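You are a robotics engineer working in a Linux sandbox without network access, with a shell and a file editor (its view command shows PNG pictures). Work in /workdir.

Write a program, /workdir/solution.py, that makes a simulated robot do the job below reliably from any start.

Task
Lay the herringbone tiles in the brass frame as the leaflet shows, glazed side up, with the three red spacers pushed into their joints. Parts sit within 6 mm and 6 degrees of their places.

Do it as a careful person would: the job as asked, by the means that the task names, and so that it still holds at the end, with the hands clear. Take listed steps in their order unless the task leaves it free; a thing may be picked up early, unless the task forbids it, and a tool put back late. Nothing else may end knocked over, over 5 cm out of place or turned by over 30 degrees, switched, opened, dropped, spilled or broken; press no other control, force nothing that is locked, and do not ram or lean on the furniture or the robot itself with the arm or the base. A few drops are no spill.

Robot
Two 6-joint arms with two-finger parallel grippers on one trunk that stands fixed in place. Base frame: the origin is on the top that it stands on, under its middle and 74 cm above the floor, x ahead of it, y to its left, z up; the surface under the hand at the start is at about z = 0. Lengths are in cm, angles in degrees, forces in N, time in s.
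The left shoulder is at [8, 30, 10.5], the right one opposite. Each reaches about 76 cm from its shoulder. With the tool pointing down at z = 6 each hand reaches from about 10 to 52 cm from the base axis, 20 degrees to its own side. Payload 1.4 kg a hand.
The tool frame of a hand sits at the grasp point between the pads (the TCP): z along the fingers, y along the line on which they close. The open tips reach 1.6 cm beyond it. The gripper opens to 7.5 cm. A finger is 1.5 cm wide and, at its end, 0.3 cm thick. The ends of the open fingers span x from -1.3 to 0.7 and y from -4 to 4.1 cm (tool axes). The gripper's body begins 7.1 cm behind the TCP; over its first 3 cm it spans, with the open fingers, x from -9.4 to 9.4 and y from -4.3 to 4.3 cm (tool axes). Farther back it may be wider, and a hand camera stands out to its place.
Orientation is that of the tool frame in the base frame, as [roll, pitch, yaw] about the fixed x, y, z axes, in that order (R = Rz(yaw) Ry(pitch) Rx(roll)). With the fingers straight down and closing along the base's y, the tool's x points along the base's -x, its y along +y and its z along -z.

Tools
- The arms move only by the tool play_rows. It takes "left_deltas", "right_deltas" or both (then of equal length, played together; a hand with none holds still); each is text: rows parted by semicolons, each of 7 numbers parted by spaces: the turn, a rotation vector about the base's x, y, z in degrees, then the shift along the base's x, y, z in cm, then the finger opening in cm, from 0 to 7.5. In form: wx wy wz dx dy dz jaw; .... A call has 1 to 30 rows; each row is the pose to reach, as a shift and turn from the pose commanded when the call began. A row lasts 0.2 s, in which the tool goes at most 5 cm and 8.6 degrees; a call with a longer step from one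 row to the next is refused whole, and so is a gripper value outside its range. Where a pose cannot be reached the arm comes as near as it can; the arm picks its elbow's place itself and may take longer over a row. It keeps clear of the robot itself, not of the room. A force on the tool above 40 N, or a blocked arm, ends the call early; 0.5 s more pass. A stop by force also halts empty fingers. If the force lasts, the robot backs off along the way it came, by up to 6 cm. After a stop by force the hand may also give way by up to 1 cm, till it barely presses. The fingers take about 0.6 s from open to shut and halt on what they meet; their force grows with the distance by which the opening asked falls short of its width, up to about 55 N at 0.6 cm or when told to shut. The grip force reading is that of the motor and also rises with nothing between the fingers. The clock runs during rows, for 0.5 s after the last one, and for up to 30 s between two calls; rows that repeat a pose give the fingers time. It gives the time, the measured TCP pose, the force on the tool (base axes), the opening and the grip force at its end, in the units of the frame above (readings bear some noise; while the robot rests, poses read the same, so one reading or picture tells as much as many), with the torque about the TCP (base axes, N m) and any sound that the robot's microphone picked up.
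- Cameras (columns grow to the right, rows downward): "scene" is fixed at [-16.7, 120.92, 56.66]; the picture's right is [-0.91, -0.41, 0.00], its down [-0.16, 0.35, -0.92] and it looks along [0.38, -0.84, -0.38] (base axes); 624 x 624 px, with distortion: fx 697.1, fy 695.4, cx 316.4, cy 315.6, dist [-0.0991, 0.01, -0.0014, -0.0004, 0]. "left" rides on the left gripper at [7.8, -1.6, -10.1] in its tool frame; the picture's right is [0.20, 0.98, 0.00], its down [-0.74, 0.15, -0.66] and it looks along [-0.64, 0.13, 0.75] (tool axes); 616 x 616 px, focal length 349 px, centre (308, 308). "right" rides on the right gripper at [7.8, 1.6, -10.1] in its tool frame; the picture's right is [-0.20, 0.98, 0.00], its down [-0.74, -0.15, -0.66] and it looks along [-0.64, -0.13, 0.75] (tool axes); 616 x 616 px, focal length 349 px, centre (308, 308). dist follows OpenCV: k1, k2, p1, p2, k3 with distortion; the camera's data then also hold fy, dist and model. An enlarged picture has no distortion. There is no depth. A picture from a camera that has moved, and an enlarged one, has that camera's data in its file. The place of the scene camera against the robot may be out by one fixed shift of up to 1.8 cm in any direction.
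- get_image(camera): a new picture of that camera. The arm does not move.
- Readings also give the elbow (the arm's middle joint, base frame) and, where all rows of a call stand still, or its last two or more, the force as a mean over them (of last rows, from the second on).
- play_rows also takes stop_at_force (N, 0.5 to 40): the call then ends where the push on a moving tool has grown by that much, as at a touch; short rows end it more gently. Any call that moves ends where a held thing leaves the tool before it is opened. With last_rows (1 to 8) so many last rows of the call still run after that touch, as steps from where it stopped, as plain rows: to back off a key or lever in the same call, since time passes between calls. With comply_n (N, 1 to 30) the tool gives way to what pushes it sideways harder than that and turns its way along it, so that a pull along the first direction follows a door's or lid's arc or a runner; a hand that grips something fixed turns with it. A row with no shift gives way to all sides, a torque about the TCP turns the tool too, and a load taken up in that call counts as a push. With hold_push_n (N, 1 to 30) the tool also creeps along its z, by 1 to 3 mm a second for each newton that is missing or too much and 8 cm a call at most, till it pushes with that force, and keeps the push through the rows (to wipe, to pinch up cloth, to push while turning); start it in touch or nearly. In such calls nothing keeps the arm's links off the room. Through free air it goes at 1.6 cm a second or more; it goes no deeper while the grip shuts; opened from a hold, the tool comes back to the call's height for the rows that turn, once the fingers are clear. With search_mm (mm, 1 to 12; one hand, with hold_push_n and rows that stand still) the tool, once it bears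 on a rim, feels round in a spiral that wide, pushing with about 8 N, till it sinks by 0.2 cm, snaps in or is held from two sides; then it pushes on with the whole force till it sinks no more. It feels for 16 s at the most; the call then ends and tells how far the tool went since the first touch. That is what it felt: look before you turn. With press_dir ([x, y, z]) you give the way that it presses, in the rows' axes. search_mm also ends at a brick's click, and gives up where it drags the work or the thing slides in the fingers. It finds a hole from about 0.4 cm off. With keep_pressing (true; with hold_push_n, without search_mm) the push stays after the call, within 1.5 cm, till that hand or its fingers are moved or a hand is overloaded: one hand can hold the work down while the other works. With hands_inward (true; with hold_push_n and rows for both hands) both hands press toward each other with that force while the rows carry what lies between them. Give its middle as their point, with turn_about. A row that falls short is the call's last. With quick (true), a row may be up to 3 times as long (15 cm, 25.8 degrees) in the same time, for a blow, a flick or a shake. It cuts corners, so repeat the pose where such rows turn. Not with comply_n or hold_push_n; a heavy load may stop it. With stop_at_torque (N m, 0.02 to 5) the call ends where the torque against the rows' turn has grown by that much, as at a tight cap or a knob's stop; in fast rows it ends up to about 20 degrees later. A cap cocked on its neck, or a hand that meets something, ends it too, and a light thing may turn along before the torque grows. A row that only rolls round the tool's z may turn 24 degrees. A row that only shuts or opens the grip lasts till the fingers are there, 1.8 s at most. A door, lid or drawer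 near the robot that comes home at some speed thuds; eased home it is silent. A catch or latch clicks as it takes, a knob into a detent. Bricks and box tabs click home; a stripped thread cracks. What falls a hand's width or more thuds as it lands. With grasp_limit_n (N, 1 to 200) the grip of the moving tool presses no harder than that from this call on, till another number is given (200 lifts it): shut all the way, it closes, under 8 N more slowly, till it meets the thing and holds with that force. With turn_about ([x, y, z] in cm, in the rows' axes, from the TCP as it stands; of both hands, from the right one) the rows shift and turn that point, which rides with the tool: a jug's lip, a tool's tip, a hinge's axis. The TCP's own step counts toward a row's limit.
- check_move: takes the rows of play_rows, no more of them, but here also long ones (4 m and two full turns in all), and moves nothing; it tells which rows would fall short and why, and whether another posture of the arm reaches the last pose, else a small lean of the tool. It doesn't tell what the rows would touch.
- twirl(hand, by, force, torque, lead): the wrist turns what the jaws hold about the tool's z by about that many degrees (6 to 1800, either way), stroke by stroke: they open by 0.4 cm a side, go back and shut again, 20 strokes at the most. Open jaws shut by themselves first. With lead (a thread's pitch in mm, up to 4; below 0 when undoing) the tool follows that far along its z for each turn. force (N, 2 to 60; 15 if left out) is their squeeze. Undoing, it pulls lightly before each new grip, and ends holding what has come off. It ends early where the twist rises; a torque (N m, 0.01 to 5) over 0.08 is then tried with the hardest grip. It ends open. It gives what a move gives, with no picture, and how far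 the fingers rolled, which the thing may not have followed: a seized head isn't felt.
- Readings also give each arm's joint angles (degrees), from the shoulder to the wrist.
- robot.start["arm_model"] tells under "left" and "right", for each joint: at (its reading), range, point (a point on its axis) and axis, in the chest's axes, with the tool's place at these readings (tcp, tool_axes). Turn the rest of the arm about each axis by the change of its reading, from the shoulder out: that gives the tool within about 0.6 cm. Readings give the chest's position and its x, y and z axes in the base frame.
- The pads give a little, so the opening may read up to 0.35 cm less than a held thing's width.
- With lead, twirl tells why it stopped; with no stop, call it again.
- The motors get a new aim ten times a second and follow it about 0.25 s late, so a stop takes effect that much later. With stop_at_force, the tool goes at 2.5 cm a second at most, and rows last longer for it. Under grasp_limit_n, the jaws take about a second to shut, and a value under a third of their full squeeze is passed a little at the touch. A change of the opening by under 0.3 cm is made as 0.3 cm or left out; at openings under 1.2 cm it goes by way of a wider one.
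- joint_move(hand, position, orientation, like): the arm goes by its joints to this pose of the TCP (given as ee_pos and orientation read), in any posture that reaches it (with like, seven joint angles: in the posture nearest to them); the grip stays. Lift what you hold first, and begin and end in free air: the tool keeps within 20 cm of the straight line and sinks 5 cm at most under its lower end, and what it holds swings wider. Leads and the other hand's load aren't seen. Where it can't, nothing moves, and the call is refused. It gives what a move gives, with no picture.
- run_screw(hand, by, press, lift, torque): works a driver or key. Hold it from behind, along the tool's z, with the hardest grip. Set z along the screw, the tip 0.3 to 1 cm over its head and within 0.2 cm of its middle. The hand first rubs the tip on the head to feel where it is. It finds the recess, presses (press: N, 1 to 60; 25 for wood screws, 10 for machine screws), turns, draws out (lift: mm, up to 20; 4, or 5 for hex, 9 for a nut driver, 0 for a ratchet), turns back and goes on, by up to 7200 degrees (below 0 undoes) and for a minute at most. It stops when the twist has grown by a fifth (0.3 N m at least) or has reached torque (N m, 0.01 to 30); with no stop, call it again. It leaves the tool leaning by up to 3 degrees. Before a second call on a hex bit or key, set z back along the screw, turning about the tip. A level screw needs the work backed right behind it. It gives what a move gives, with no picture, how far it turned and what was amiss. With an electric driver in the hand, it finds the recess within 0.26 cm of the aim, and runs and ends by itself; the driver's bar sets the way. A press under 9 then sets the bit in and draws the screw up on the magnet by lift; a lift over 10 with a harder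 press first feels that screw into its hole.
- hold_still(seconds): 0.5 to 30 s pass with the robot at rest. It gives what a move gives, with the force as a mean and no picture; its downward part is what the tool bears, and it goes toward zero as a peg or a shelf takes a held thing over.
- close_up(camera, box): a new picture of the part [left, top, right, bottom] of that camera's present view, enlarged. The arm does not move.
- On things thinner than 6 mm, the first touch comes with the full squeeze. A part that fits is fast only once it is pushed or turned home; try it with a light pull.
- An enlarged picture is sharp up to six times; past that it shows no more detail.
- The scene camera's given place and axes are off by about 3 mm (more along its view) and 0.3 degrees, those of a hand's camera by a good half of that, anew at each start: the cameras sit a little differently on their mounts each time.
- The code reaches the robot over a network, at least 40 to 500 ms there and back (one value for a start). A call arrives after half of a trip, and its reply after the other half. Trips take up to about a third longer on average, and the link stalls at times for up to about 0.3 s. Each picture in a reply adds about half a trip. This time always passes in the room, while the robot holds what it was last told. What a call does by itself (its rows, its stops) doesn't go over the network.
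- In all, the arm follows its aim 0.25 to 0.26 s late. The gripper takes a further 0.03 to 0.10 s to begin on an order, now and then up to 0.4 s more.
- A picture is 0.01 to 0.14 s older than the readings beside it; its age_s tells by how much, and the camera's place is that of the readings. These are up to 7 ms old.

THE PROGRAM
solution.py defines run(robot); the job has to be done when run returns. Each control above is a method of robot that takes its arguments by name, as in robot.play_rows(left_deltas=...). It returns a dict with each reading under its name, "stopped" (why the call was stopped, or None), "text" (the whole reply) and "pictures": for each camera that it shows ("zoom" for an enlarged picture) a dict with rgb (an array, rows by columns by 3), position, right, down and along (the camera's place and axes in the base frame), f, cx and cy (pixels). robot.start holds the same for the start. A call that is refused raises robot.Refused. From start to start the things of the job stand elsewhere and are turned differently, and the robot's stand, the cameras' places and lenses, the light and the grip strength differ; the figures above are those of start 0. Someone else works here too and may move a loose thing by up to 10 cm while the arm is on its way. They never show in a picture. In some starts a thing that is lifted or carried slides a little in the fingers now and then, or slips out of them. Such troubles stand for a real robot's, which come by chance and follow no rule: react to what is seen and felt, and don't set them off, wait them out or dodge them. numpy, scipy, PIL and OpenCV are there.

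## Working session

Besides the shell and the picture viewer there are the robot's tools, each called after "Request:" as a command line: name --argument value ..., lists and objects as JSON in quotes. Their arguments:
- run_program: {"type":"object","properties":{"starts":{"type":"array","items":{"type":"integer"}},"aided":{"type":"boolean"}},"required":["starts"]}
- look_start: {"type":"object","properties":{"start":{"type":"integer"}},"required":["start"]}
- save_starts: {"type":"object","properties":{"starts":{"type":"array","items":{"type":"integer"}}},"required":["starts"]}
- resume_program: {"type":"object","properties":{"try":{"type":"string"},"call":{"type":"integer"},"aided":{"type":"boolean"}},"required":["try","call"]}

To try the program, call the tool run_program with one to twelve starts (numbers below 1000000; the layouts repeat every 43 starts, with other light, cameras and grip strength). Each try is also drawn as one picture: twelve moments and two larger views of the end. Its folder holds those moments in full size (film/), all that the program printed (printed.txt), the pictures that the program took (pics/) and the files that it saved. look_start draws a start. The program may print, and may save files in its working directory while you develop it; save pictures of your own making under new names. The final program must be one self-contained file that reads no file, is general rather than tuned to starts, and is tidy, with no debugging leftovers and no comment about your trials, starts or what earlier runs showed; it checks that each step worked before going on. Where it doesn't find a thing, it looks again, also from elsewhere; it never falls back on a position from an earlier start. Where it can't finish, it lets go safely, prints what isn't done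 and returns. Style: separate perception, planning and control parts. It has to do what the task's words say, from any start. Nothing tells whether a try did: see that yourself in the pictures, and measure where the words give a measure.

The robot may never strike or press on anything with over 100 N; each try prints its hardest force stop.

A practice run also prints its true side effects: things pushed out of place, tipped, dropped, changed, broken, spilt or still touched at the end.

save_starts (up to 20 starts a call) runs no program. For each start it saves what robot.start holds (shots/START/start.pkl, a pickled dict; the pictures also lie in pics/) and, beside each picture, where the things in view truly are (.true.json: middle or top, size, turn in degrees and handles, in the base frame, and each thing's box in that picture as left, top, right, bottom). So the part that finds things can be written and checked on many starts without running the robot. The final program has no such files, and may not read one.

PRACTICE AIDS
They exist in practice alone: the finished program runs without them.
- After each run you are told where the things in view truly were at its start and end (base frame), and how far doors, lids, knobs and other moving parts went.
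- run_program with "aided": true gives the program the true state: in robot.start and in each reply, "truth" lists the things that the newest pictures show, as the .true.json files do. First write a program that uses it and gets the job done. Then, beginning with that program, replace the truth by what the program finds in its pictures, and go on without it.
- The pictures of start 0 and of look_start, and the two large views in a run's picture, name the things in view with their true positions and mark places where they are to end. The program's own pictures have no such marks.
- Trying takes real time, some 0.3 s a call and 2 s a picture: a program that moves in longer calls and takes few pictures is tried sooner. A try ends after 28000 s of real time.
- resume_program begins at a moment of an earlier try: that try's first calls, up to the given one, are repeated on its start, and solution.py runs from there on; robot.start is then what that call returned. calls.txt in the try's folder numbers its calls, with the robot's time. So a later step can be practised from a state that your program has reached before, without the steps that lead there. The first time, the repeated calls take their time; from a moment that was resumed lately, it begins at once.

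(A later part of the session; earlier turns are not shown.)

```bash
cd /workdir && cat src/p8_control.py src/p9_hands.py
```

```text
# ======================================================================================
# Control
# ======================================================================================

class Setback(Exception):
    """A step that didn't work out; the job looks again and plans anew."""


def call(robot, control, **arguments):
    try:
        return getattr(robot, control)(**arguments)
    except robot.Refused as refusal:
        raise Setback(f"{control} was refused ({refusal})") from refusal


class Arm:
    """One arm. Poses given to it are true ones; it steers by the difference from its readings.

    The soft joints trail the command. That lag is made up for only as far as friction explains
    it, so that an arm that has met something doesn't wind up against it.
    """
    ROW_SHIFT, ROW_TURN, MOST_ROWS = 3.6, 7.0, 24
    FRICTION_SHIFT, FRICTION_TURN = 0.6, 1.0

    def __init__(self, robot, side, world):
        self.robot, self.side, self.world = robot, side, world
        self.optics = Optics(side)
        self.jaw, self.held, self.hold, self.parked = WIDE_OPEN, None, None, False
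        self.residual, self.way_back = np.zeros(6), None
        self.read(robot.start)
        self.command = self.reading

    def read(self, reply):
        turn = Rotation.from_euler("xyz", reply[f"{self.side}_orientation"], degrees=True).as_matrix()
        self.reading = Pose(reply[f"{self.side}_ee_pos"], turn)
        self.q = joint_angles(self.side, self.reading)
        self.gap = reply[f"{self.side}_finger_gap"]
        self.force = np.array(reply[f"{self.side}_wrist_force"])

    @property
    def calibration(self):
        return self.world.belief.calibration[self.side]

    @property
    def tool(self):
        """The true pose of the tool, as the readings and the last picture tell it."""
        return self.calibration.true_pose(self.q).nudged(self.residual)

    def seen_at(self, tool):
        self.residual = self.calibration.true_pose(self.q).step_to(tool)

    @property
    def lag(self):
        return self.reading.step_to(self.command)

    @property
    def softness(self):
        """How much more the hand gives to a push from below here than at a middling reach."""
        return max(norm((self.reading.p - shoulder(self.side))[:2]) / 34, 1) ** 2

    @property
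    def friction_lag(self):
        lag = self.lag.reshape(2, 3)
        most = np.array([self.FRICTION_SHIFT, self.FRICTION_TURN])
        return (unit(lag) * np.minimum(norm(lag), most)[:, None]).ravel()

    def play(self, commands, jaw=None, **options):
        """Plays a row for each commanded pose; it is a setback if the robot stops early."""
        self.jaw, self.parked = self.jaw if jaw is None else jaw, False
        steps = [self.command.step_to(command) for command in commands]
        rows = "; ".join(" ".join(f"{value:.3f}" for value in (*step[3:], *step[:3], self.jaw)) for step in steps)
        reply = call(self.robot, "play_rows", **{f"{self.side}_deltas": rows}, **options)
        self.read(reply)
        stopped = reply["stopped"] or next((key for key in reply if "out of reach" in key), None)
        self.command = self.reading if stopped else commands[-1]
        if stopped:
            raise Setback(f"the {self.side} arm stopped ({stopped})")

    def follow(self, way, jaw=None, pace=1.0):
        """Goes along joint readings through free air, setting off and arriving gently."""
        way = np.vstack([joint_angles(self.side, self.command), way])
        poses = tool_pose(self.side, way)
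        lengths = [max(norm(step[:3]) / self.ROW_SHIFT, norm(step[3:]) / self.ROW_TURN, 1e-6)
                   for step in (poses[k].step_to(poses[k + 1]) for k in range(len(way) - 1))]
        marks = np.r_[0, np.cumsum(lengths)] / pace
        speeds = np.ones(int(np.ceil(marks[-1] + 1.0)))
        speeds[[0, -1]] = 0.5
        times = np.cumsum(speeds) / speeds.sum() * marks[-1]
        postures = np.stack([np.interp(times, marks, joint) for joint in way.T], 1)
        for part in np.array_split(postures, -(-len(postures) // self.MOST_ROWS)):
            self.play(list(tool_pose(self.side, part)), jaw)
            if norm(self.lag[:3]) > 2.5:
                raise Setback(f"the {self.side} arm is held up on its way")
        self.command = self.reading.nudged(self.friction_lag)

    def reading_for(self, target):
        return tool_pose(self.side, self.calibration.angles_for(target.nudged(-self.residual)))

    def ramp(self, step, count, jaw=None):
        """Moves the command by a step in some rows, and waits a row for the tool."""
        shares = np.r_[np.linspace(0, 1, min(int(count) + 1, self.MOST_ROWS) + 1)[1:], 1]
        self.play([self.command.nudged(share * step) for share in shares], jaw)

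    def glide(self, target, jaw=None, pace=1.0):
        """Goes straight to a pose."""
        step = self.command.step_to(self.reading_for(target).nudged(self.friction_lag))
        self.ramp(step, max(norm(step[:3]) / 1.5, norm(step[3:]) / 5) / pace, jaw)

    def error(self, target):
        """How far the fingertips are from where a pose has them, and the turn that is missing."""
        step = self.tool.step_to(target)
        return target.apply(UP * TIP) - self.tool.apply(UP * TIP), step[3:]

    def settle(self, target, tolerance=0.05, tries=4):
        """Works against the joints' friction till the tool is at a pose."""
        for _ in range(tries):
            shift, turn = self.error(target)
            if norm(shift) < tolerance and norm(turn) < 8 * tolerance:
                break
            self.glide(target)

    def set_jaw(self, jaw, **options):
        self.play([self.command], jaw, **options)

    def push(self, shift, turn=(0.0, 0.0, 0.0)):
        """Moves the command slowly by a step, whatever the tool does."""
        self.ramp(np.r_[shift, turn], max(norm(shift) / 0.6, norm(turn) / 3))

    def ease_off(self):
        """Takes back the part of the command that only presses on something."""
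        if norm(self.lag[:3]) > 0.45:
            self.push(*(-self.lag * (1 - 0.2 / norm(self.lag[:3]))).reshape(2, 3))


class Rig:
    """The robot as a whole: moves that keep clear of things, and pictures that go into the map."""
    PARK = (60, 11, 15, 25, 10)
    TRAVEL_OPENING = 2.0

    def __init__(self, robot, world):
        self.robot, self.world = robot, world
        self.arms = {side: Arm(robot, side, world) for side in SIGN}
        self.aim = None

    @property
    def angles(self):
        return {side: arm.q for side, arm in self.arms.items()}

    def room(self, side, without=()):
        return Room(side, self.world, self.angles, without)

    def rooms(self, without=()):
        return {side: self.room(side, without) for side in SIGN}

    def travel(self, arm, target, jaw=None):
        """Takes an arm to a pose in free air, with the other one out of the way."""
        self.aim = (arm.side, target)
        for other in self.arms.values():
            if other is not arm:
                self.park(other)
        self.move(arm, target, jaw)

    def hover(self, arm, pose, opening):
        """Takes an arm over a pose, with the fingers wide open for a good view if there is room."""
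        spare = self.room(arm.side).clearance(pose.shifted(UP * np.array([[HOVER], [HOVER - 1.5]])), WIDE_OPEN)
        self.travel(arm, pose.raised(HOVER), WIDE_OPEN if spare.min() > 0.8 else opening)

    def way_to(self, arm, target):
        load = np.vstack([box.corners for box in arm.held.boxes()]) if arm.held else None
        return self.room(arm.side).route(arm.q, target, round(arm.gap, 1) if arm.held else self.TRAVEL_OPENING, load)

    def move(self, arm, target, jaw=None):
        """Goes to a pose with the fingers close together; where there is no way, it backs out."""
        way, back, arm.way_back = self.way_to(arm, target), arm.way_back, None
        if arm.jaw > self.TRAVEL_OPENING:
            arm.set_jaw(self.TRAVEL_OPENING)
        if way is None:
            if back is not None and not arm.held:
                arm.follow(back)
            raise Setback(f"no clear way for the {arm.side} arm")
        arm.way_back = np.vstack([way[::-1], arm.q])
        if np.abs(way[-1] - arm.q).max() > 12:
            arm.residual = np.zeros(6)
        arm.follow(way, pace=0.75 if arm.held else 1.0)
        if jaw is not None:
            arm.set_jaw(jaw)

    def park(self, arm):
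        if not arm.parked:
            self.move(arm, arm.calibration.true_pose(joint_angles(arm.side, polar_pose(arm.side, *self.PARK))))
            arm.parked = True

    def picture(self, arm):
        data = call(self.robot, "get_image", camera=arm.side)["pictures"][arm.side]
        return Picture(data, arm.optics, self.angles, arm.gap)

    def enlarged(self, arm, camera, point, half):
        """An enlarged picture of the surroundings, half cm each way, of a point."""
        centre, depth = camera.project(point)
        size = 2 * camera.centre.mean()
        reach = np.clip(half * camera.f / depth, size / 12, size / 3)
        centre = np.clip(centre, reach, size - reach)
        box = [int(value) for value in (*(centre - reach), *(centre + reach))]
        data = call(self.robot, "close_up", camera=arm.side, box=box)["pictures"]["zoom"]
        return Picture(data, arm.optics, self.angles, arm.gap)

    def look(self, arm, picture=None):
        """Takes a picture into the map; gives its view and the things seen in it."""
        view, seen = self.world.digest(picture or self.picture(arm), arm.held)
        arm.seen_at(view.tool)
        return view, seen

# ======================================================================================
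# Control: taking, setting down and pushing things
# ======================================================================================

class Hands:
    """The handling steps; each checks its outcome and raises a Setback if it has failed."""
    # In a slide the command lies this far under the fingertips, and moves this far between looks.
    SLIDE_PRESS, SLIDE_STEP = 0.85, 2.0
    FULL_GRIP, LIGHT_GRIP = 200, 8
    # A tile drops between fingers that are barely open, which keeps it from drifting sideways.
    GUIDING = TILE_WIDTH + 0.18
    # Where to feel for the joint, about the spot at which the pictures have it.
    PECKS = [(0, 0), (0.14, 0.14), (-0.14, -0.14), (0.14, -0.14), (-0.14, 0.14),
             (0.28, 0), (-0.28, 0), (0, 0.28), (0, -0.28)]

    def __init__(self, rig):
        self.rig, self.world = rig, rig.world

    def inspect(self, arm, thing):
        """Measures a resting thing from where the arm is; tells whether it showed well enough."""
        view, seen = self.rig.look(arm)
        if isinstance(thing, Tile) or thing not in seen:
            return thing in seen
        enlarged = self.rig.enlarged(arm, view.camera, thing.middle, 2.9)
        return self.world.measure_spacer(thing, view_of(enlarged, view.tool))

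    def withdraw(self, arm, height=HOVER):
        """Goes straight up, or as far as the joints allow."""
        room = self.rig.room(arm.side)
        rise = next((rise for rise in (height, height * 0.7) if room.margin(arm.tool.raised(rise)) > 1), height * 0.4)
        arm.glide(arm.tool.raised(rise))

    def pick(self, arm, thing, hold):
        """Takes a thing from the hover above it."""
        tile, rough = isinstance(thing, Tile), hold.opening == ROUGH_OPENING
        above = 1.3 if tile else 2.6 if rough else 1.9
        arm.glide(drawn_back(thing.pose @ hold.grasp, above + 0.1), hold.opening)
        if tile and hold.opening < TILE_OPENINGS[0]:
            self.rig.look(arm)
        grasp = thing.pose @ hold.grasp
        arm.settle(drawn_back(grasp, above), 0.1, tries=2)
        arm.glide(grasp, pace=0.5)
        note("pick: first", arm.error(grasp), arm.force)  #DEV
        if arm.error(grasp)[0][2] > -0.8:
            arm.settle(grasp, 0.08)
        note("pick: down", arm.error(grasp), arm.force)  #DEV
        shift = arm.error(grasp)[0]
        if norm(shift[:2]) > 0.3 or shift[2] < -0.25:
            self.world.disturb(thing)
            raise Setback(f"the fingers met something on their way down to the {thing}")
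        arm.set_jaw(0.0, grasp_limit_n=self.LIGHT_GRIP if rough else self.FULL_GRIP)
        note("pick: shut", arm.error(grasp), arm.gap)  #DEV
        if not self.fits(arm.gap, thing, hold):
            arm.set_jaw(hold.opening)
            self.world.disturb(thing)
            raise Setback(f"the fingers didn't close on the {thing}")
        self.world.take_off(thing)
        thing.pose = arm.tool.inverse @ thing.pose
        arm.held, arm.hold = thing, hold
        arm.glide(arm.tool.raised(0.8), pace=0.4)
        self.check_grip(arm)
        self.withdraw(arm, HOVER - 0.8)
        self.check_grip(arm)

    @staticmethod
    def fits(gap, thing, hold):
        """Whether the opening of the shut fingers is that of a good grip on a thing."""
        if hold.opening == ROUGH_OPENING:
            return 0.9 < gap < 3.4
        width = TILE_WIDTH if isinstance(thing, Tile) else 2 * Spacer.KNOB
        return width - 0.42 < gap < width + 0.15

    def check_grip(self, arm):
        if not self.fits(arm.gap, arm.held, arm.hold):
            raise Setback(f"the {arm.held} has slipped in the fingers")

    def look_holding(self, arm):
        """Measures the held thing and the surroundings; tells whether the thing showed."""
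        self.check_grip(arm)
        picture, thing = self.rig.picture(arm), arm.held
        if isinstance(thing, Tile):
            measured = measure_held_tile(picture, thing)
        else:
            measured = measure_held_spacer(self.rig.enlarged(arm, picture.camera(Pose()), thing.middle, 2.6), thing)
        self.rig.look(arm, picture)
        note("held", measured, thing.pose.p, rotation_vector(thing.pose.R @ DOWN), "residual", arm.residual)  #DEV
        return measured

    def let_go(self, arm, *openings):
        arm.ease_off()
        thing = arm.held
        arm.held, thing.pose = None, arm.tool @ thing.pose
        self.world.put_on(thing)
        for opening in openings:
            arm.set_jaw(opening)
        arm.glide(arm.tool.raised(1.0), pace=0.5)
        self.withdraw(arm, HOVER - 1.0)

    def abandon(self, arm):
        """Opens the fingers after the held thing has got away from them."""
        self.world.lose(arm.held, arm.tool.p)
        arm.held = None
        arm.set_jaw(TILE_RELEASE)

    def carry(self, arm, target):
        self.rig.travel(arm, (target @ arm.held.pose.inverse).raised(HOVER))
        self.check_grip(arm)

    def set_aside(self, arm, target):
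        """Sets the held thing down on the table."""
        thing, tile = arm.held, isinstance(arm.held, Tile)
        self.carry(arm, target)
        self.look_holding(arm)
        room = self.rig.room(arm.side)
        if not tile:
            target = set_down(thing, target.p * [1, 1, 0], arm.tool.R @ thing.pose.R)
        tool = target @ thing.pose.inverse
        opening = TILE_OPENINGS[1] if tile else max(arm.hold.opening, SPACER_OPENINGS[0])
        spare = room.clearance(Pose.stack([tool]), opening)[0]
        if footprint_room(room, thing, target) < 0.6 or room.margin(tool) < 1 or spare < -0.6:
            raise Setback(f"there is no room for the {thing} at the chosen place")
        tool = tool.raised(max(-spare - 0.1, 0))
        arm.glide(tool.raised(0.8))
        arm.glide(tool, pace=0.4)
        self.check_grip(arm)
        self.let_go(arm, opening)

    def lower_and_leave(self, arm):
        """Sets the held thing down on whatever lies under it."""
        points = (arm.tool @ arm.held.pose).apply(arm.held.hull)
        arm.glide(arm.tool.raised(0.1 - (points[:, 2] - self.world.ground(points)).min()), pace=0.5)
        self.let_go(arm, arm.gap + 1.0)

    def slide(self, arm, tile, touch, goal, tolerance):
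        """Slides a tile under the fingertips, from the hover above it; goal gives its aim.

        The soft arm winds up by about a centimetre before the tile follows, so it goes by sight.
        """
        def missing():
            return tile.aligned(goal()).step_to(goal()) * [1, 1, 0, 0, 0, 1]

        arm.glide((tile.pose @ touch).raised(0.9), SLIDE_OPENING)
        if tile not in self.rig.look(arm)[1]:
            raise Setback(f"the {tile} doesn't show under the fingers")
        arm.settle((tile.pose @ touch).raised(0.5), 0.15, tries=2)
        arm.glide(tile.pose @ touch, pace=0.5)
        press = self.SLIDE_PRESS * arm.softness
        for _ in range(3):
            if arm.lag[2] > 0.2 - press:
                arm.push(UP * max(-press - arm.lag[2], -0.7 * press))
        note("slide: down", arm.error(tile.pose @ touch), arm.lag[:3], arm.force)  #DEV
        slack = unit(missing()[:3]) * 0.4
        for _ in range(12):
            step, grip = missing(), arm.tool.inverse @ tile.pose
            note("slide", step, arm.lag[:3], arm.force, tile.pose.p, grip.inverse.p - touch.p)  #DEV
            arrived = norm(step[:2]) < tolerance and abs(step[5]) < 13 * tolerance
            if arrived or norm(arm.lag[:2]) > 1.6 + press or norm(grip.inverse.p - touch.p) > 1.3:
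                break
            press = self.SLIDE_PRESS * arm.softness
            move = arm.tool.step_to(tile.pose.nudged(step * min(self.SLIDE_STEP / norm(step[:2]), 1)) @ grip.inverse)
            arm.push(move[:3] + slack + UP * np.clip(-press - arm.lag[2], -0.4, 0.3), move[3:])
            slack = 0
            tile.pose = tile.pose.nudged(tile.pose.step_to(arm.tool @ grip) * [1, 1, 0, 0, 0, 1])
            self.world.disturb(tile)
            if tile not in self.rig.look(arm)[1]:
                break
        arm.push(-arm.lag[:3] * [0.8, 0.8, 0], -0.8 * arm.lag[3:])
        arm.ease_off()
        self.withdraw(arm)
        self.world.disturb(tile)

    def lay(self, arm, target, goal):
        """Lowers the held tile into its place; goal gives that place as the map has it."""
        tile = arm.held
        self.carry(arm, target)

        def aim():
            """The tool's pose for letting go, and the height of the tile's face at that."""
            if not self.look_holding(arm):
                raise Setback(f"the {tile} doesn't show between the fingers")
            room = self.rig.room(arm.side)
            release = release_pose(room, tile, tile.pose.inverse, goal(), most_drop=1.6)
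            if release is None or room.margin(release @ tile.pose.inverse) < 1:
                raise Setback(f"the {tile} can't be laid as it is held")
            return release @ tile.pose.inverse, release.p[2]

        def align(level, tolerance):
            """Brings the tile over its place at a level; tells whether it got down that far."""
            for _ in range(4):
                tool, release = aim()
                pose = tool.raised(max(level - release, 0))
                shift, turn = arm.error(pose)
                note("lay: align", round(level, 2), shift, turn, arm.lag[:3])  #DEV
                if shift[2] < -0.3 and arm.lag[2] < -0.55:
                    return False
                if norm(shift[:2]) < tolerance and abs(turn[2]) < 8 * tolerance and abs(shift[2]) < 0.15:
                    break
                arm.settle(pose, tolerance / 2, tries=3)
            return True

        over, inside = LAID_TOP + TILE_THICK + 0.35, LAID_TOP + 0.25
        for _ in range(2):
            tool, release = aim()
            arm.glide(tool.raised(max(over - release, 0)))
            align(over, 0.09)
            arm.glide(arm.tool.raised(max(inside, release) - (arm.tool @ tile.pose).p[2]), pace=0.3)
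            if align(inside, 0.08):
                break
            self.withdraw(arm, 2.5)
        else:
            raise Setback(f"the {tile} doesn't go down into its place")
        if release < inside:
            arm.glide(arm.tool.raised(release - inside), pace=0.3)
        self.let_go(arm, self.GUIDING, TILE_RELEASE)

    def insert(self, arm, target, goal):
        """Feels the held spacer's blades into their joint and pushes them home."""
        spacer, above = arm.held, Spacer.BLADE + 0.25
        self.carry(arm, target)

        def aim(offset=(0, 0)):
            if not (self.look_holding(arm) and spacer.turn_known):
                raise Setback("the spacer doesn't show between the fingers")
            tool = goal() @ Pose([*offset, 0]) @ spacer.pose.inverse
            room = self.rig.room(arm.side)
            if room.margin(tool) < 1 or room.clearance(Pose.stack([tool]), SPACER_RELEASE)[0] < -0.2:
                raise Setback("the spacer can't be put in as it is held")
            return tool

        tool = aim()
        arm.glide(tool.raised(above + 0.8))
        for offset in self.PECKS:
            arm.glide(tool.raised(above), pace=0.5)
            for _ in range(4):
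                tool = aim(offset)
                shift, turn = arm.error(tool.raised(above))
                note("insert: above", offset, shift, turn)  #DEV
                arm.settle(tool.raised(above), 0.04)
                if norm(shift[:2]) < 0.1 and norm(turn) < 1.5:
                    break
            for height in (0.6, 0.25, -0.3):
                arm.glide(tool.raised(height), pace=0.3)
                note("insert: down", height, arm.error(tool), arm.force, arm.lag[:3])  #DEV
            if arm.error(tool)[0][2] > -0.5:
                break
            arm.ease_off()
        else:
            raise Setback("the spacer doesn't find its joint")
        self.press_home(arm, tool)
        if self.look_holding(arm) and (arm.tool @ spacer.pose).p[2] > LAID_TOP + 0.3:
            raise Setback("the spacer doesn't go all the way into its joint")
        self.let_go(arm, SPACER_RELEASE)

    @staticmethod
    def press_home(arm, tool):
        """Presses down firmly, and harder while the tool stays above a pose."""
        for _ in range(9):
            arm.push(-UP * 0.5)
            note("insert: press", arm.error(tool), arm.force, arm.lag[:3])  #DEV
            seated = arm.error(tool)[0][2] > -0.12
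            if -arm.lag[2] > (1.7 if seated else 4.0) or arm.force[2] > 26:
                break
        arm.ease_off()
```

```bash
cd /workdir && cat src/pa_job.py; cat src/p0_head.py
```

```text
# ======================================================================================
# The job
# ======================================================================================

# Azimuth, radius, height, yaw, lean and finger opening of the survey's viewpoints.
SURVEY = [(0, 29, 16, 0, 0, WIDE_OPEN), (-20, 24, 22, -30, 20, 0.3), (-40, 24, 22, -30, 20, 0.3),
          (-80, 14, 19, 30, 20, 0.3), (-100, 10, 16, -30, 20, 0.3), (-30, 12, 13, 0, 0, 0.3),
          (0, 14, 19, 30, 20, WIDE_OPEN), (20, 24, 22, 0, 20, WIDE_OPEN), (40, 18, 22, 0, 20, WIDE_OPEN),
          (*Rig.PARK, 0.3)]


class Scout:
    """Looking: the first survey, a closer look at a thing, and the search for missing ones."""

    def __init__(self, rig, hands):
        self.rig, self.hands, self.world = rig, hands, rig.world
        self.surveys = 0

    def survey(self):
        """Maps the table from a round of viewpoints; a later round looks from a little aside."""
        def visit(arm, stop):
            with suppress(Setback):
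                arm.follow(sweep(arm.side, arm.q, joint_angles(arm.side, polar_pose(arm.side, *stop[:5]))), stop[5])

        aside = np.array([8, 0, 1, 12, 0, 0]) * (0, 1, -1)[self.surveys % 3]
        stops = [SURVEY[0]] + [stop + aside for stop in SURVEY[1:-1]] + [SURVEY[-1]]
        if not self.surveys:
            for stop in (stops[0], stops[-1]):
                visit(self.rig.arms["right"], stop)
        self.surveys += 1
        pictures = []
        for arm in self.rig.arms.values():
            for stop in stops:
                visit(arm, stop)
                pictures.append(self.rig.picture(arm))
            arm.optics.calibrate(pictures[-len(stops):])
            arm.parked = True
        if not self.world.survey(pictures):
            raise Setback("the brass frame doesn't show")

    def go_to_view(self, points, eyes):
        """Takes an arm to where it sees some points, away from the camera places in eyes."""
        favourite = next((side for side, arm in self.rig.arms.items() if not arm.parked), None)
        for side, pose in itertools.islice(viewpoints(self.rig.rooms(), points, eyes, favourite), 4):
            arm = self.rig.arms[side]
            if self.rig.way_to(arm, pose) is not None:
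                eyes.append((pose @ arm.optics.mount).p)
                self.rig.travel(arm, pose, WIDE_OPEN)
                return arm
        return None

    def look_at(self, thing):
        """Measures a thing from up to a few viewpoints; it leaves the map if that fails."""
        eyes = []
        while len(eyes) < 3 and thing in self.world.things:
            points = (thing.pose.apply(thing.face(0)) if isinstance(thing, Tile)
                      else thing.middle + grid(*[[-1.3, 1.3]] * 3))
            arm = self.go_to_view(points, eyes)
            if arm is None:
                break
            if self.hands.inspect(arm, thing):
                return
        if thing in self.world.things:
            self.world.lose(thing, thing.middle)
            self.world.decoys += [thing.middle] * isinstance(thing, Spacer)
        raise Setback(f"the {thing} doesn't show where it was")

    def check(self, arm, thing):
        """Measures a thing, if possible from where an arm is."""
        if not self.hands.inspect(arm, thing):
            self.look_at(thing)

    def search(self, reach=np.inf):
        """Looks at one more part of the table, near the last loss; tells whether one was left."""
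        world = self.world
        for box in world.fixtures + ROBOT_BOXES:
            world.unseen &= box.distance(TABLE_CELLS) > 1.5
        start = world.frame.pose.p if world.lost_at is None else world.lost_at
        left = np.flatnonzero(world.unseen & (norm((TABLE_CELLS - start)[:, :2]) < reach))
        if not len(left):
            return False
        cells = TABLE_CELLS[left]
        around = norm(cells[:, None] - cells) < 7
        chosen = around[np.argmin(norm(cells - start) - 0.7 * around.sum(1))]
        world.unseen[left[chosen]] = False
        if arm := self.go_to_view(cells[chosen], []):
            self.rig.look(arm)
        note("search", cells[chosen].mean(0), arm and arm.side, world.unseen.sum())  #DEV
        return True

    def review(self, things):
        """Measures the parts of the panel anew."""
        eyes, unseen = [], list(things)
        while len(eyes) < 2 and (arm := self.go_to_view(np.array([thing.middle for thing in things]), eyes)):
            seen = self.rig.look(arm)[1]
            unseen = [thing for thing in unseen if thing not in seen
                      or (isinstance(thing, Spacer) and not self.hands.inspect(arm, thing))]
            if not unseen:
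                break
        for thing in unseen:
            self.look_at(thing)


class Job:
    """Decides from the map what is to be done next, till the panel is complete."""
    MOST_STEPS, MOST_SETBACKS, MOST_IDLE_MOVES, MOST_SURVEYS, MOST_SEARCHES, MOST_NUDGES = 300, 45, 36, 3, 3, 5

    def __init__(self, robot):
        self.world = World()
        self.rig = Rig(robot, self.world)
        self.hands = Hands(self.rig)
        self.scout = Scout(self.rig, self.hands)
        self.panel = Panel(self.world)
        self.nudges = Counter()
        self.searches, self.reviewed, self.trouble = 1, False, None
        self.fewest_empty, self.idle_moves = np.inf, 0

    def run(self):
        setbacks = 0
        for _ in range(self.MOST_STEPS):
            self.rig.aim = None
            try:
                if not self.step():
                    break
            except Setback as setback:
                note("SETBACK", setback)  #DEV
                self.trouble, self.reviewed, setbacks = setback, False, setbacks + 1
                self.world.failures += [self.rig.aim] if self.rig.aim else []
                self.recover()
                if setbacks > self.MOST_SETBACKS:
                    break
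        self.stand_clear()
        print(self.report())

    def step(self):
        """Does the next thing that the panel needs; tells whether there was anything to do."""
        world, panel = self.world, self.panel
        if not world.surveyed:
            if self.scout.surveys >= self.MOST_SURVEYS:
                return False
            self.scout.survey()
            return True
        panel.take_stock()
        places, reviewed, self.reviewed = panel.empty(SLOTS + JUNCTIONS), self.reviewed, False
        if len(places) < self.fewest_empty:
            self.fewest_empty, self.idle_moves = len(places), 0
        if self.idle_moves > self.MOST_IDLE_MOVES:
            self.trouble = "the parts are being moved about without progress"
            return False
        if holding := [arm for arm in self.rig.arms.values() if arm.held]:
            self.put_away(holding[0])
        elif too_few(world.things) and world.lost_at is not None and self.scout.search(reach=15):
            pass
        elif nudge := self.next_nudge(places):
            self.nudge(*nudge)
        elif places:
            return self.fill(places[0])
        elif not reviewed:
            self.scout.review([thing for thing in world.things if thing not in self.loose()])
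            self.reviewed = True
        else:
            return False
        return True

    def recover(self):
        """Gets the hands off the table after a setback, and notes what has left their grip."""
        for arm in [arm for arm in self.rig.arms.values() if not arm.parked]:
            with suppress(Setback):
                arm.ease_off()
            with suppress(Setback):
                if arm.held:
                    arm.set_jaw(0.0)
                if arm.held and not self.hands.fits(arm.gap, arm.held, arm.hold):
                    self.hands.abandon(arm)
            with suppress(Setback):
                if arm.tool.p[2] < 7:
                    self.hands.withdraw(arm)

    def stand_clear(self):
        """Empties the hands and takes them away from the work."""
        for arm in self.rig.arms.values():
            with suppress(Setback):
                if arm.held:
                    self.put_away(arm)
            with suppress(Setback):
                if arm.held:
                    self.hands.lower_and_leave(arm)
        for arm in self.rig.arms.values():
            with suppress(Setback):
                self.rig.park(arm)

    def report(self):
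        if not self.world.surveyed:
            return "Not done: the brass frame wasn't found, so nothing is laid."
        self.panel.take_stock()
        gaps = [f"the {place.colour if isinstance(place, Slot) else 'spacer'}{' tile' * isinstance(place, Slot)}"
                f" at row {place.row}, column {place.column}" for place in self.panel.empty(SLOTS + JUNCTIONS)]
        if not gaps:
            return "Done: the ten tiles are laid and the three spacers are in their joints."
        return f"Not done: {'; '.join(gaps)}. Last trouble: {self.trouble}."

    def next_nudge(self, places):
        """A tile that lies crooked, has just missed its place or is in the next part's way; and its place."""
        panel = self.panel
        wanted = [(tile, tile.slot) for tile in self.world.tiles
                  if tile.slot and panel.empty(SLOTS) and panel.crooked(tile)]
        for place in places[:1]:
            wanted += [(tile, place) for tile in self.world.tiles if not tile.slot and panel.near(tile, place, 2.0, 15)]
            wanted += [(tile, tile.slot) for tile in panel.hindrances(place)]
        return next(((tile, slot) for tile, slot in wanted if self.nudges[slot] < self.MOST_NUDGES), None)

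    def nudge(self, tile, slot):
        self.nudges[slot] += 1
        goal = self.panel.goal_like(slot, tile.pose)
        target = tile.pose.nudged(tile.pose.step_to(goal) * [1, 1, 0, 0, 0, 1])
        slide = plan_slide(self.rig.rooms([tile]), tile, [target], [0.0])
        note("NUDGE", tile, self.panel.offset(tile, slot), tile.pose.step_to(goal), slide and slide.cost)  #DEV
        if slide:
            self.slide(tile, slide, lambda: self.panel.goal(slot), 0.07)
            self.world.failures += [self.rig.aim] * (self.nudges[slot] > 1)
        note("nudged", self.panel.offset(tile, slot))  #DEV

    def slide(self, tile, slide, goal, tolerance):
        arm, before = self.rig.arms[slide.side], tile.pose
        self.idle_moves += 1
        self.rig.hover(arm, tile.pose @ slide.touch, SLIDE_OPENING)
        if not self.hands.inspect(arm, tile):
            self.scout.look_at(tile)
            self.rig.hover(arm, tile.pose @ slide.touch, SLIDE_OPENING)
        if norm(tile.pose.p - before.p) < 1.0:
            self.hands.slide(arm, tile, slide.touch, goal, tolerance)
            self.scout.check(arm, tile)

    def loose(self):
        return [thing for thing in self.world.things if not (thing.slot if isinstance(thing, Tile) else thing.junction)]

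    def place_for(self, thing):
        """The first empty place that a thing would suit."""
        places = [slot for slot in SLOTS if thing.like(slot)] if isinstance(thing, Tile) else JUNCTIONS
        return (self.panel.empty(places) or places)[0]

    def fill(self, place):
        """Makes one move towards filling a place, clearing the frame of stray things first."""
        suited = [thing for thing in self.loose() if self.place_for(thing) == place]
        strays = [thing for thing in self.loose() if self.panel.over_frame(thing)]
        moves = ([(stray, stray in suited and len(strays) == 1)
                  for stray in sorted(strays, key=lambda thing: -thing.middle[2])]
                 or [(thing, True) for thing in sorted(suited, key=self.effort)])
        if not moves and not self.scout.search():
            self.trouble = f"not found: {', '.join(too_few(self.world.things))}"
            self.world.unseen[:], self.world.decoys = True, []
            self.searches += 1
        elif moves and not any(self.advance(*move) for move in moves):
            self.nudges.clear()
            self.panel.put_off[place] += 1
            self.scout.look_at(moves[0][0])
            raise Setback(f"there is no way to take the {moves[0][0]}")
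        return self.searches <= self.MOST_SEARCHES

    def effort(self, thing):
        """How hard it looks to bring a thing to its place."""
        doubt = 9 / thing.sightings + 10 * len(self.resting_on(thing))
        if isinstance(thing, Spacer) and not thing.measured:
            return doubt + 8 + norm(thing.middle - self.world.frame.pose.p) / 10
        plan = self.plan(thing, True)
        return doubt + (plan.cost if plan else 40)

    def resting_on(self, thing):
        """The loose things that lie on a tile or lean on it."""
        if isinstance(thing, Spacer):
            return []
        gaps = {other: thing.boxes()[0].distance(other.pose.apply(other.hull)).min()
                for other in self.loose() if other is not thing}
        return [other for other, gap in gaps.items()
                if (gap < 0.15 and other.pose.p[2] > thing.pose.p[2] + 0.25 if isinstance(other, Tile)
                    else gap < (0.15 if other.measured else 0.6))]

    def plan(self, thing, final):
        goals = self.panel.goals(self.place_for(thing))
        return plan_transfer(self.world, self.rig.rooms([thing]), thing, self.rig.angles, goals, final)

    def advance(self, thing, final, helped=()):
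        """Makes one move of a thing, or of another one that hinders it; tells whether there was one."""
        def make_way(others):
            return any(self.advance(other, False, (*helped, thing)) for other in others if other not in helped)

        if isinstance(thing, Spacer) and not thing.measured:
            self.scout.look_at(thing)
            return True
        if (burdens := self.resting_on(thing)) and (make_way(burdens) or self.fetch(thing)):
            return True
        if plan := self.plan(thing, final):
            self.transfer(thing, plan, final)
            return True
        distances = {other: norm(other.middle - thing.middle) for other in self.loose() if other not in [thing, *burdens]}
        near = [other for other in sorted(distances, key=distances.get) if distances[other] < 14 and len(helped) < 2]
        return self.fetch(thing) or make_way(near)

    def fetch(self, thing):
        """Slides a tile to where it is easier to take; tells whether there was a way to."""
        if slide := isinstance(thing, Tile) and plan_fetch(self.rig.rooms([thing]), thing):
            note("FETCH", thing, thing.pose.p, slide.target.p, slide.cost)  #DEV
            self.slide(thing, slide, lambda: Pose(slide.target.p, thing.pose.R), 0.8)
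        return bool(slide)

    def transfer(self, thing, plan, final):
        """Takes a thing up, after a last look from above it, and carries out the plan for it."""
        for _ in range(4):
            arm, burdens = self.rig.arms[plan.hold.side], self.resting_on(thing)
            self.rig.hover(arm, thing.pose @ plan.hold.grasp, plan.hold.opening)
            self.scout.check(arm, thing)
            if len(self.resting_on(thing)) > len(burdens) or not (plan := self.plan(thing, final)):
                return
            note("plan", thing, thing.pose.p, round(thing.pose.tilt), plan.hold.side, plan.hold[2:], plan.final, plan.target.p, round(plan.cost, 1))  #DEV
            shift, turn = arm.error((thing.pose @ plan.hold.grasp).raised(HOVER))
            if plan.hold.side == arm.side and norm(shift) < 2.5 and norm(turn) < 16:
                break
        else:
            raise Setback(f"the {thing} couldn't be approached")
        place = self.place_for(thing)
        self.idle_moves += 1
        if self.idle_moves > 5 and not plan.final:
            self.world.failures.append(self.rig.aim)
        self.hands.pick(arm, thing, plan.hold)
        if plan.final:
            fit = self.hands.lay if isinstance(thing, Tile) else self.hands.insert
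            fit(arm, plan.target, lambda: self.panel.goal_like(place, plan.target))
            del self.nudges[place]
        else:
            self.hands.set_aside(arm, plan.target)
        self.scout.check(arm, thing)
        note("PLACED" if plan.final else "STAGED", thing, self.panel.offset(thing, place) if plan.final else (thing.pose.p, thing.pose.tilt))  #DEV

    def put_away(self, arm):
        """Sets down a thing that is still in the hand after a setback."""
        thing = arm.held
        self.hands.look_holding(arm)
        holds = [arm.hold._replace(grasp=thing.pose.inverse) if arm.hold.opening == ROUGH_OPENING
                 else present_hold(arm.side, thing, arm.hold.opening)]
        plan = staged_transfer(self.world, self.rig.rooms(), thing, holds, self.panel.goals(self.place_for(thing)))
        if plan:
            self.hands.set_aside(arm, plan.target)
        else:
            self.hands.lower_and_leave(arm)
        self.scout.check(arm, thing)
        note("PUT AWAY", thing, thing.pose.p, thing.pose.tilt)  #DEV


def run(robot):
    Job(robot).run()
"""Lays the herringbone panel with a two-armed robot.

Parts: geometry and the robot's model, perception, planning, control, and the job itself.
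Lengths are in cm and angles in degrees, in the robot's base frame unless stated otherwise.
"""
import itertools
from collections import Counter, namedtuple
from contextlib import suppress
from copy import copy
from functools import cached_property, lru_cache

import cv2
import numpy as np
from scipy.ndimage import map_coordinates
from scipy.optimize import least_squares, linprog
from scipy.spatial.transform import Rotation

# ======================================================================================
# The things of the job
# ======================================================================================

TILE_WIDTH, TILE_LENGTH, TILE_THICK, JOINT = 4.8, 9.9, 1.1, 0.3
PITCH = TILE_WIDTH + JOINT
BOARD_HALF, BOARD_TOP = 12.83, 1.3
RIM_INNER, RIM_OUTER, RIM_TOP = 10.35, 10.9, 2.18
LAID_TOP = BOARD_TOP + TILE_THICK
ARROW = np.array([11.6, 0.0, BOARD_TOP])

# The leaflet's pattern in the order of its steps. The frame's x points to the red arrow;
# rows count from the arrow's side and columns from the left, in cells.
Slot = namedtuple("Slot", "step colour long row column yaw")
SLOTS = [
    Slot(2, "teal", False, 0.5, 0.5, 0), Slot(2, "white", False, 0.5, 2.5, 0),
    Slot(2, "teal", False, 0.5, 3.5, 0), Slot(2, "white", True, 1.0, 1.5, 0),
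    Slot(3, "teal", True, 1.5, 3.0, 90), Slot(3, "white", True, 2.0, 0.5, 0),
    Slot(4, "teal", True, 2.5, 2.0, 90), Slot(4, "white", True, 3.0, 3.5, 0),
    Slot(5, "teal", True, 3.5, 1.0, 90), Slot(5, "white", False, 3.5, 2.5, 0),
]
# The joints that take a spacer; yaw is the way in which the stem of its T points.
Junction = namedtuple("Junction", "row column yaw")
JUNCTIONS = [Junction(1, 1, 90), Junction(2, 2, 0), Junction(3, 3, 90)]
```

Request:
run_program --starts '[1,7,10,36]' --aided true

```text
start 1: the program ran to its end; ended at 840 s after 683 calls; force stops 0; side effects: none; picture: runs/019_start1/film.png
truly, at the start (base frame, cm): long teal tile middle [13.6, 47.5, 0.6], turned 154.0 degrees; long teal tile middle [15.7, 63.0, 0.6], turned -94.0 degrees; long teal tile middle [25.1, 59.2, 0.6], turned 77.0 degrees; square teal tile middle [24.1, 45.1, 0.6], turned 177.0 degrees; square teal tile middle [42.3, 48.5, 0.6], turned -153.0 degrees; long white tile middle [13.7, 10.1, 0.6], turned 117.0 degrees; long white tile middle [19.1, -7.6, 0.6], turned -158.0 degrees; long white tile middle [15.1, -19.1, 0.6], turned -165.0 degrees; square white tile middle [58.0, -7.6, 0.6], turned -108.0 degrees; red tile spacer middle [31.7, 37.5, 2.7], turned -55.0 degrees; red tile spacer middle [20.7, 49.3, 1.4], turned -20.0 degrees; red tile spacer middle [57.7, 47.6, 1.2], turned -17.0 degrees; leaflet middle [59.6, 22.1, 13.3], turned -87.0 degrees
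truly, at the end (base frame, cm): long teal tile middle [37.6, 19.8, 1.8], turned 89.0 degrees; long teal tile middle [27.4, 30.1, 1.8], turned -90.0 degrees; long teal tile middle [32.5, 24.9, 1.8], turned 90.0 degrees; square teal tile middle [42.4, 17.4, 1.8], turned 89.0 degrees; square teal tile middle [42.7, 32.7, 1.8], turned -180.0 degrees; long white tile middle [35.0, 32.6, 1.8], turned -180.0 degrees; long white tile middle [40.1, 27.5, 1.8], turned -179.0 degrees; long white tile middle [29.8, 17.2, 1.8], turned -1.0 degrees; square white tile middle [42.7, 22.6, 1.8], turned 0.0 degrees; square white tile middle [27.4, 22.4, 1.8], turned 179.0 degrees; red tile spacer middle [40.1, 30.0, 3.0], turned 1.0 degrees; red tile spacer middle [35.1, 24.9, 3.0], turned -90.0 degrees; red tile spacer middle [30.0, 19.8, 3.0], turned -1.0 degrees
Done: the ten tiles are laid and the three spacers are in their joints.
calls 683 pictures 182 cpu 69 setbacks 2 nudges 2

start 7: the program ran to its end; ended at 1033 s after 843 calls; force stops 0; side effects: none; picture: runs/019_start7/film.png
truly, at the start (base frame, cm): long teal tile middle [39.2, 4.4, 0.6], turned 43.0 degrees; long teal tile middle [28.2, 6.0, 0.6], turned -89.0 degrees; long teal tile middle [12.8, 11.8, 0.6], turned -157.0 degrees; square teal tile middle [66.4, -2.8, 0.6], turned -144.0 degrees; square teal tile middle [19.8, 23.6, 0.6], turned 125.0 degrees; long white tile middle [36.7, -45.8, 0.6], turned -134.0 degrees; long white tile middle [31.2, -62.0, 0.6], turned 71.0 degrees; long white tile middle [13.4, -59.5, 0.6], turned 110.0 degrees; square white tile middle [23.6, -44.3, 0.6], turned 73.0 degrees; square white tile middle [40.4, -57.5, 0.6], turned -17.0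 degrees; red tile spacer middle [65.8, -0.9, 2.5], turned -19.0 degrees; red tile spacer middle [24.2, -2.5, 1.4], turned -163.0 degrees; red tile spacer middle [29.9, 9.4, 2.5], turned -65.0 degrees; leaflet middle [58.8, -41.0, 13.3], turned -98.0 degrees; thinset carton middle [67.0, 21.0, 7.0], turned -82.0 degrees; toe kick clip middle [14.6, 59.9, 1.2], turned -84.0 degrees
truly, at the end (base frame, cm): long teal tile middle [37.6, -30.1, 1.8], turned 90.0 degrees; long teal tile middle [27.3, -20.0, 1.8], turned -91.0 degrees; long teal tile middle [32.5, -24.9, 1.8], turned -90.0 degrees; square teal tile middle [42.6, -32.6, 1.8], turned -91.0 degrees; square teal tile middle [42.7, -17.4, 1.8], turned 178.0 degrees; long white tile middle [29.9, -32.6, 1.8], turned 179.0 degrees; long white tile middle [35.0, -17.3, 1.8], turned 180.0 degrees; square white tile middle [42.6, -27.6, 1.8], turned 1.0 degrees; square white tile middle [27.4, -27.5, 1.8], turned -92.0 degrees; red tile spacer middle [40.1, -19.9, 3.0], turned 0.0 degrees; red tile spacer middle [29.9, -30.0, 3.0], turned 2.0 degrees
Done: the ten tiles are laid and the three spacers are in their joints.
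calls 843 pictures 228 cpu 89 setbacks 2 nudges 6

start 10: the program ran to its end; ended at 956 s after 748 calls; force stops 0; side effects: none; picture: runs/019_start10/film.png
truly, at the start (base frame, cm): long teal tile middle [21.8, 40.5, 0.6], turned 9.0 degrees; long teal tile middle [35.8, 32.4, 0.6], turned 175.0 degrees; long teal tile middle [42.3, 57.6, 0.6], turned -50.0 degrees; square teal tile middle [12.2, 13.5, 0.6], turned -95.0 degrees; square teal tile middle [63.6, 42.6, 0.6], turned -8.0 degrees; long white tile middle [31.0, -5.1, 0.6], turned 81.0 degrees; long white tile middle [21.4, -16.5, 0.6], turned -3.0 degrees; long white tile middle [41.8, -2.4, 0.6], turned -3.0 degrees; square white tile middle [10.1, 1.3, 0.6], turned 85.0 degrees; square white tile middle [31.5, -22.8, 0.6], turned 15.0 degrees; red tile spacer middle [38.4, 15.2, 2.7], turned -27.0 degrees; red tile spacer middle [37.4, 55.9, 1.4], turned 111.0 degrees; red tile spacer middle [34.3, 38.9, 1.2], turned 145.0 degrees; toe kick clip middle [5.1, 100.0, 1.2], turned -90.0 degrees
truly, at the end (base frame, cm): long teal tile middle [32.6, 15.0, 1.8], turned -90.0 degrees; long teal tile middle [27.5, 20.1, 1.8], turned -90.0 degrees; square teal tile middle [42.8, 22.6, 1.8], turned -90.0 degrees; square teal tile middle [66.2, 42.9, 0.6], turned -11.0 degrees; long white tile middle [30.1, 7.5, 1.8], turned 0.0 degrees; long white tile middle [35.1, 22.6, 1.8], turned -1.0 degrees; long white tile middle [40.2, 17.5, 1.8], turned 0.0 degrees; square white tile middle [27.4, 12.7, 1.8], turned 0.0 degrees; square white tile middle [42.8, 12.5, 1.8], turned -178.0 degrees; red tile spacer middle [34.5, 47.5, 1.2], turned 83.0 degrees; red tile spacer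 middle [37.4, 55.9, 1.4], turned 111.0 degrees; red tile spacer middle [34.3, 38.9, 1.2], turned 145.0 degrees
Not done: the teal tile at row 0.5, column 3.5; the spacer at row 1, column 1; the spacer at row 2, column 2; the spacer at row 3, column 3. Last trouble: there is no way to take the square teal tile.
calls 748 pictures 183 cpu 127 setbacks 46 nudges 1

start 36: the program ran to its end; ended at 956 s after 715 calls; force stops 0; side effects: none; picture: runs/019_start36/film.png
truly, at the start (base frame, cm): long teal tile middle [51.1, 65.2, 0.6], turned 80.0 degrees; long teal tile middle [29.0, 63.5, 0.6], turned 60.0 degrees; long teal tile middle [15.2, 38.9, 0.6], turned 11.0 degrees; square teal tile middle [34.2, 41.0, 0.6], turned -9.0 degrees; square teal tile middle [62.0, 52.2, 0.6], turned -4.0 degrees; long white tile middle [24.9, 2.6, 0.6], turned -1.0 degrees; long white tile middle [11.8, 13.2, 0.6], turned 169.0 degrees; square white tile middle [40.0, -10.2, 0.6], turned -136.0 degrees; red tile spacer middle [21.6, 63.3, 1.2], turned -78.0 degrees; red tile spacer middle [26.2, 52.1, 1.2], turned 77.0 degrees; red tile spacer middle [56.5, 63.7, 1.2], turned 119.0 degrees
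truly, at the end (base frame, cm): long teal tile middle [27.4, 30.1, 1.8], turned 89.0 degrees; long teal tile middle [37.6, 19.9, 1.8], turned -89.0 degrees; long teal tile middle [32.4, 24.9, 1.8], turned 91.0 degrees; square teal tile middle [42.7, 32.6, 1.8], turned 1.0 degrees; square teal tile middle [42.7, 17.6, 1.8], turned 1.0 degrees; long white tile middle [30.1, 17.3, 1.8], turned 1.0 degrees; long white tile middle [35.1, 32.7, 1.8], turned 180.0 degrees; long white tile middle [40.1, 27.4, 1.8], turned 179.0 degrees; square white tile middle [42.6, 22.5, 1.8], turned 179.0 degrees; square white tile middle [27.3, 22.4, 1.8], turned -179.0 degrees; red tile spacer middle [35.0, 24.9, 3.0], turned -89.0 degrees; red tile spacer middle [40.2, 30.0, 3.0], turned -1.0 degrees; red tile spacer middle [29.9, 19.9, 3.0], turned 0.0 degrees
Done: the ten tiles are laid and the three spacers are in their joints.
calls 715 pictures 188 cpu 79 setbacks 2 nudges 1
```

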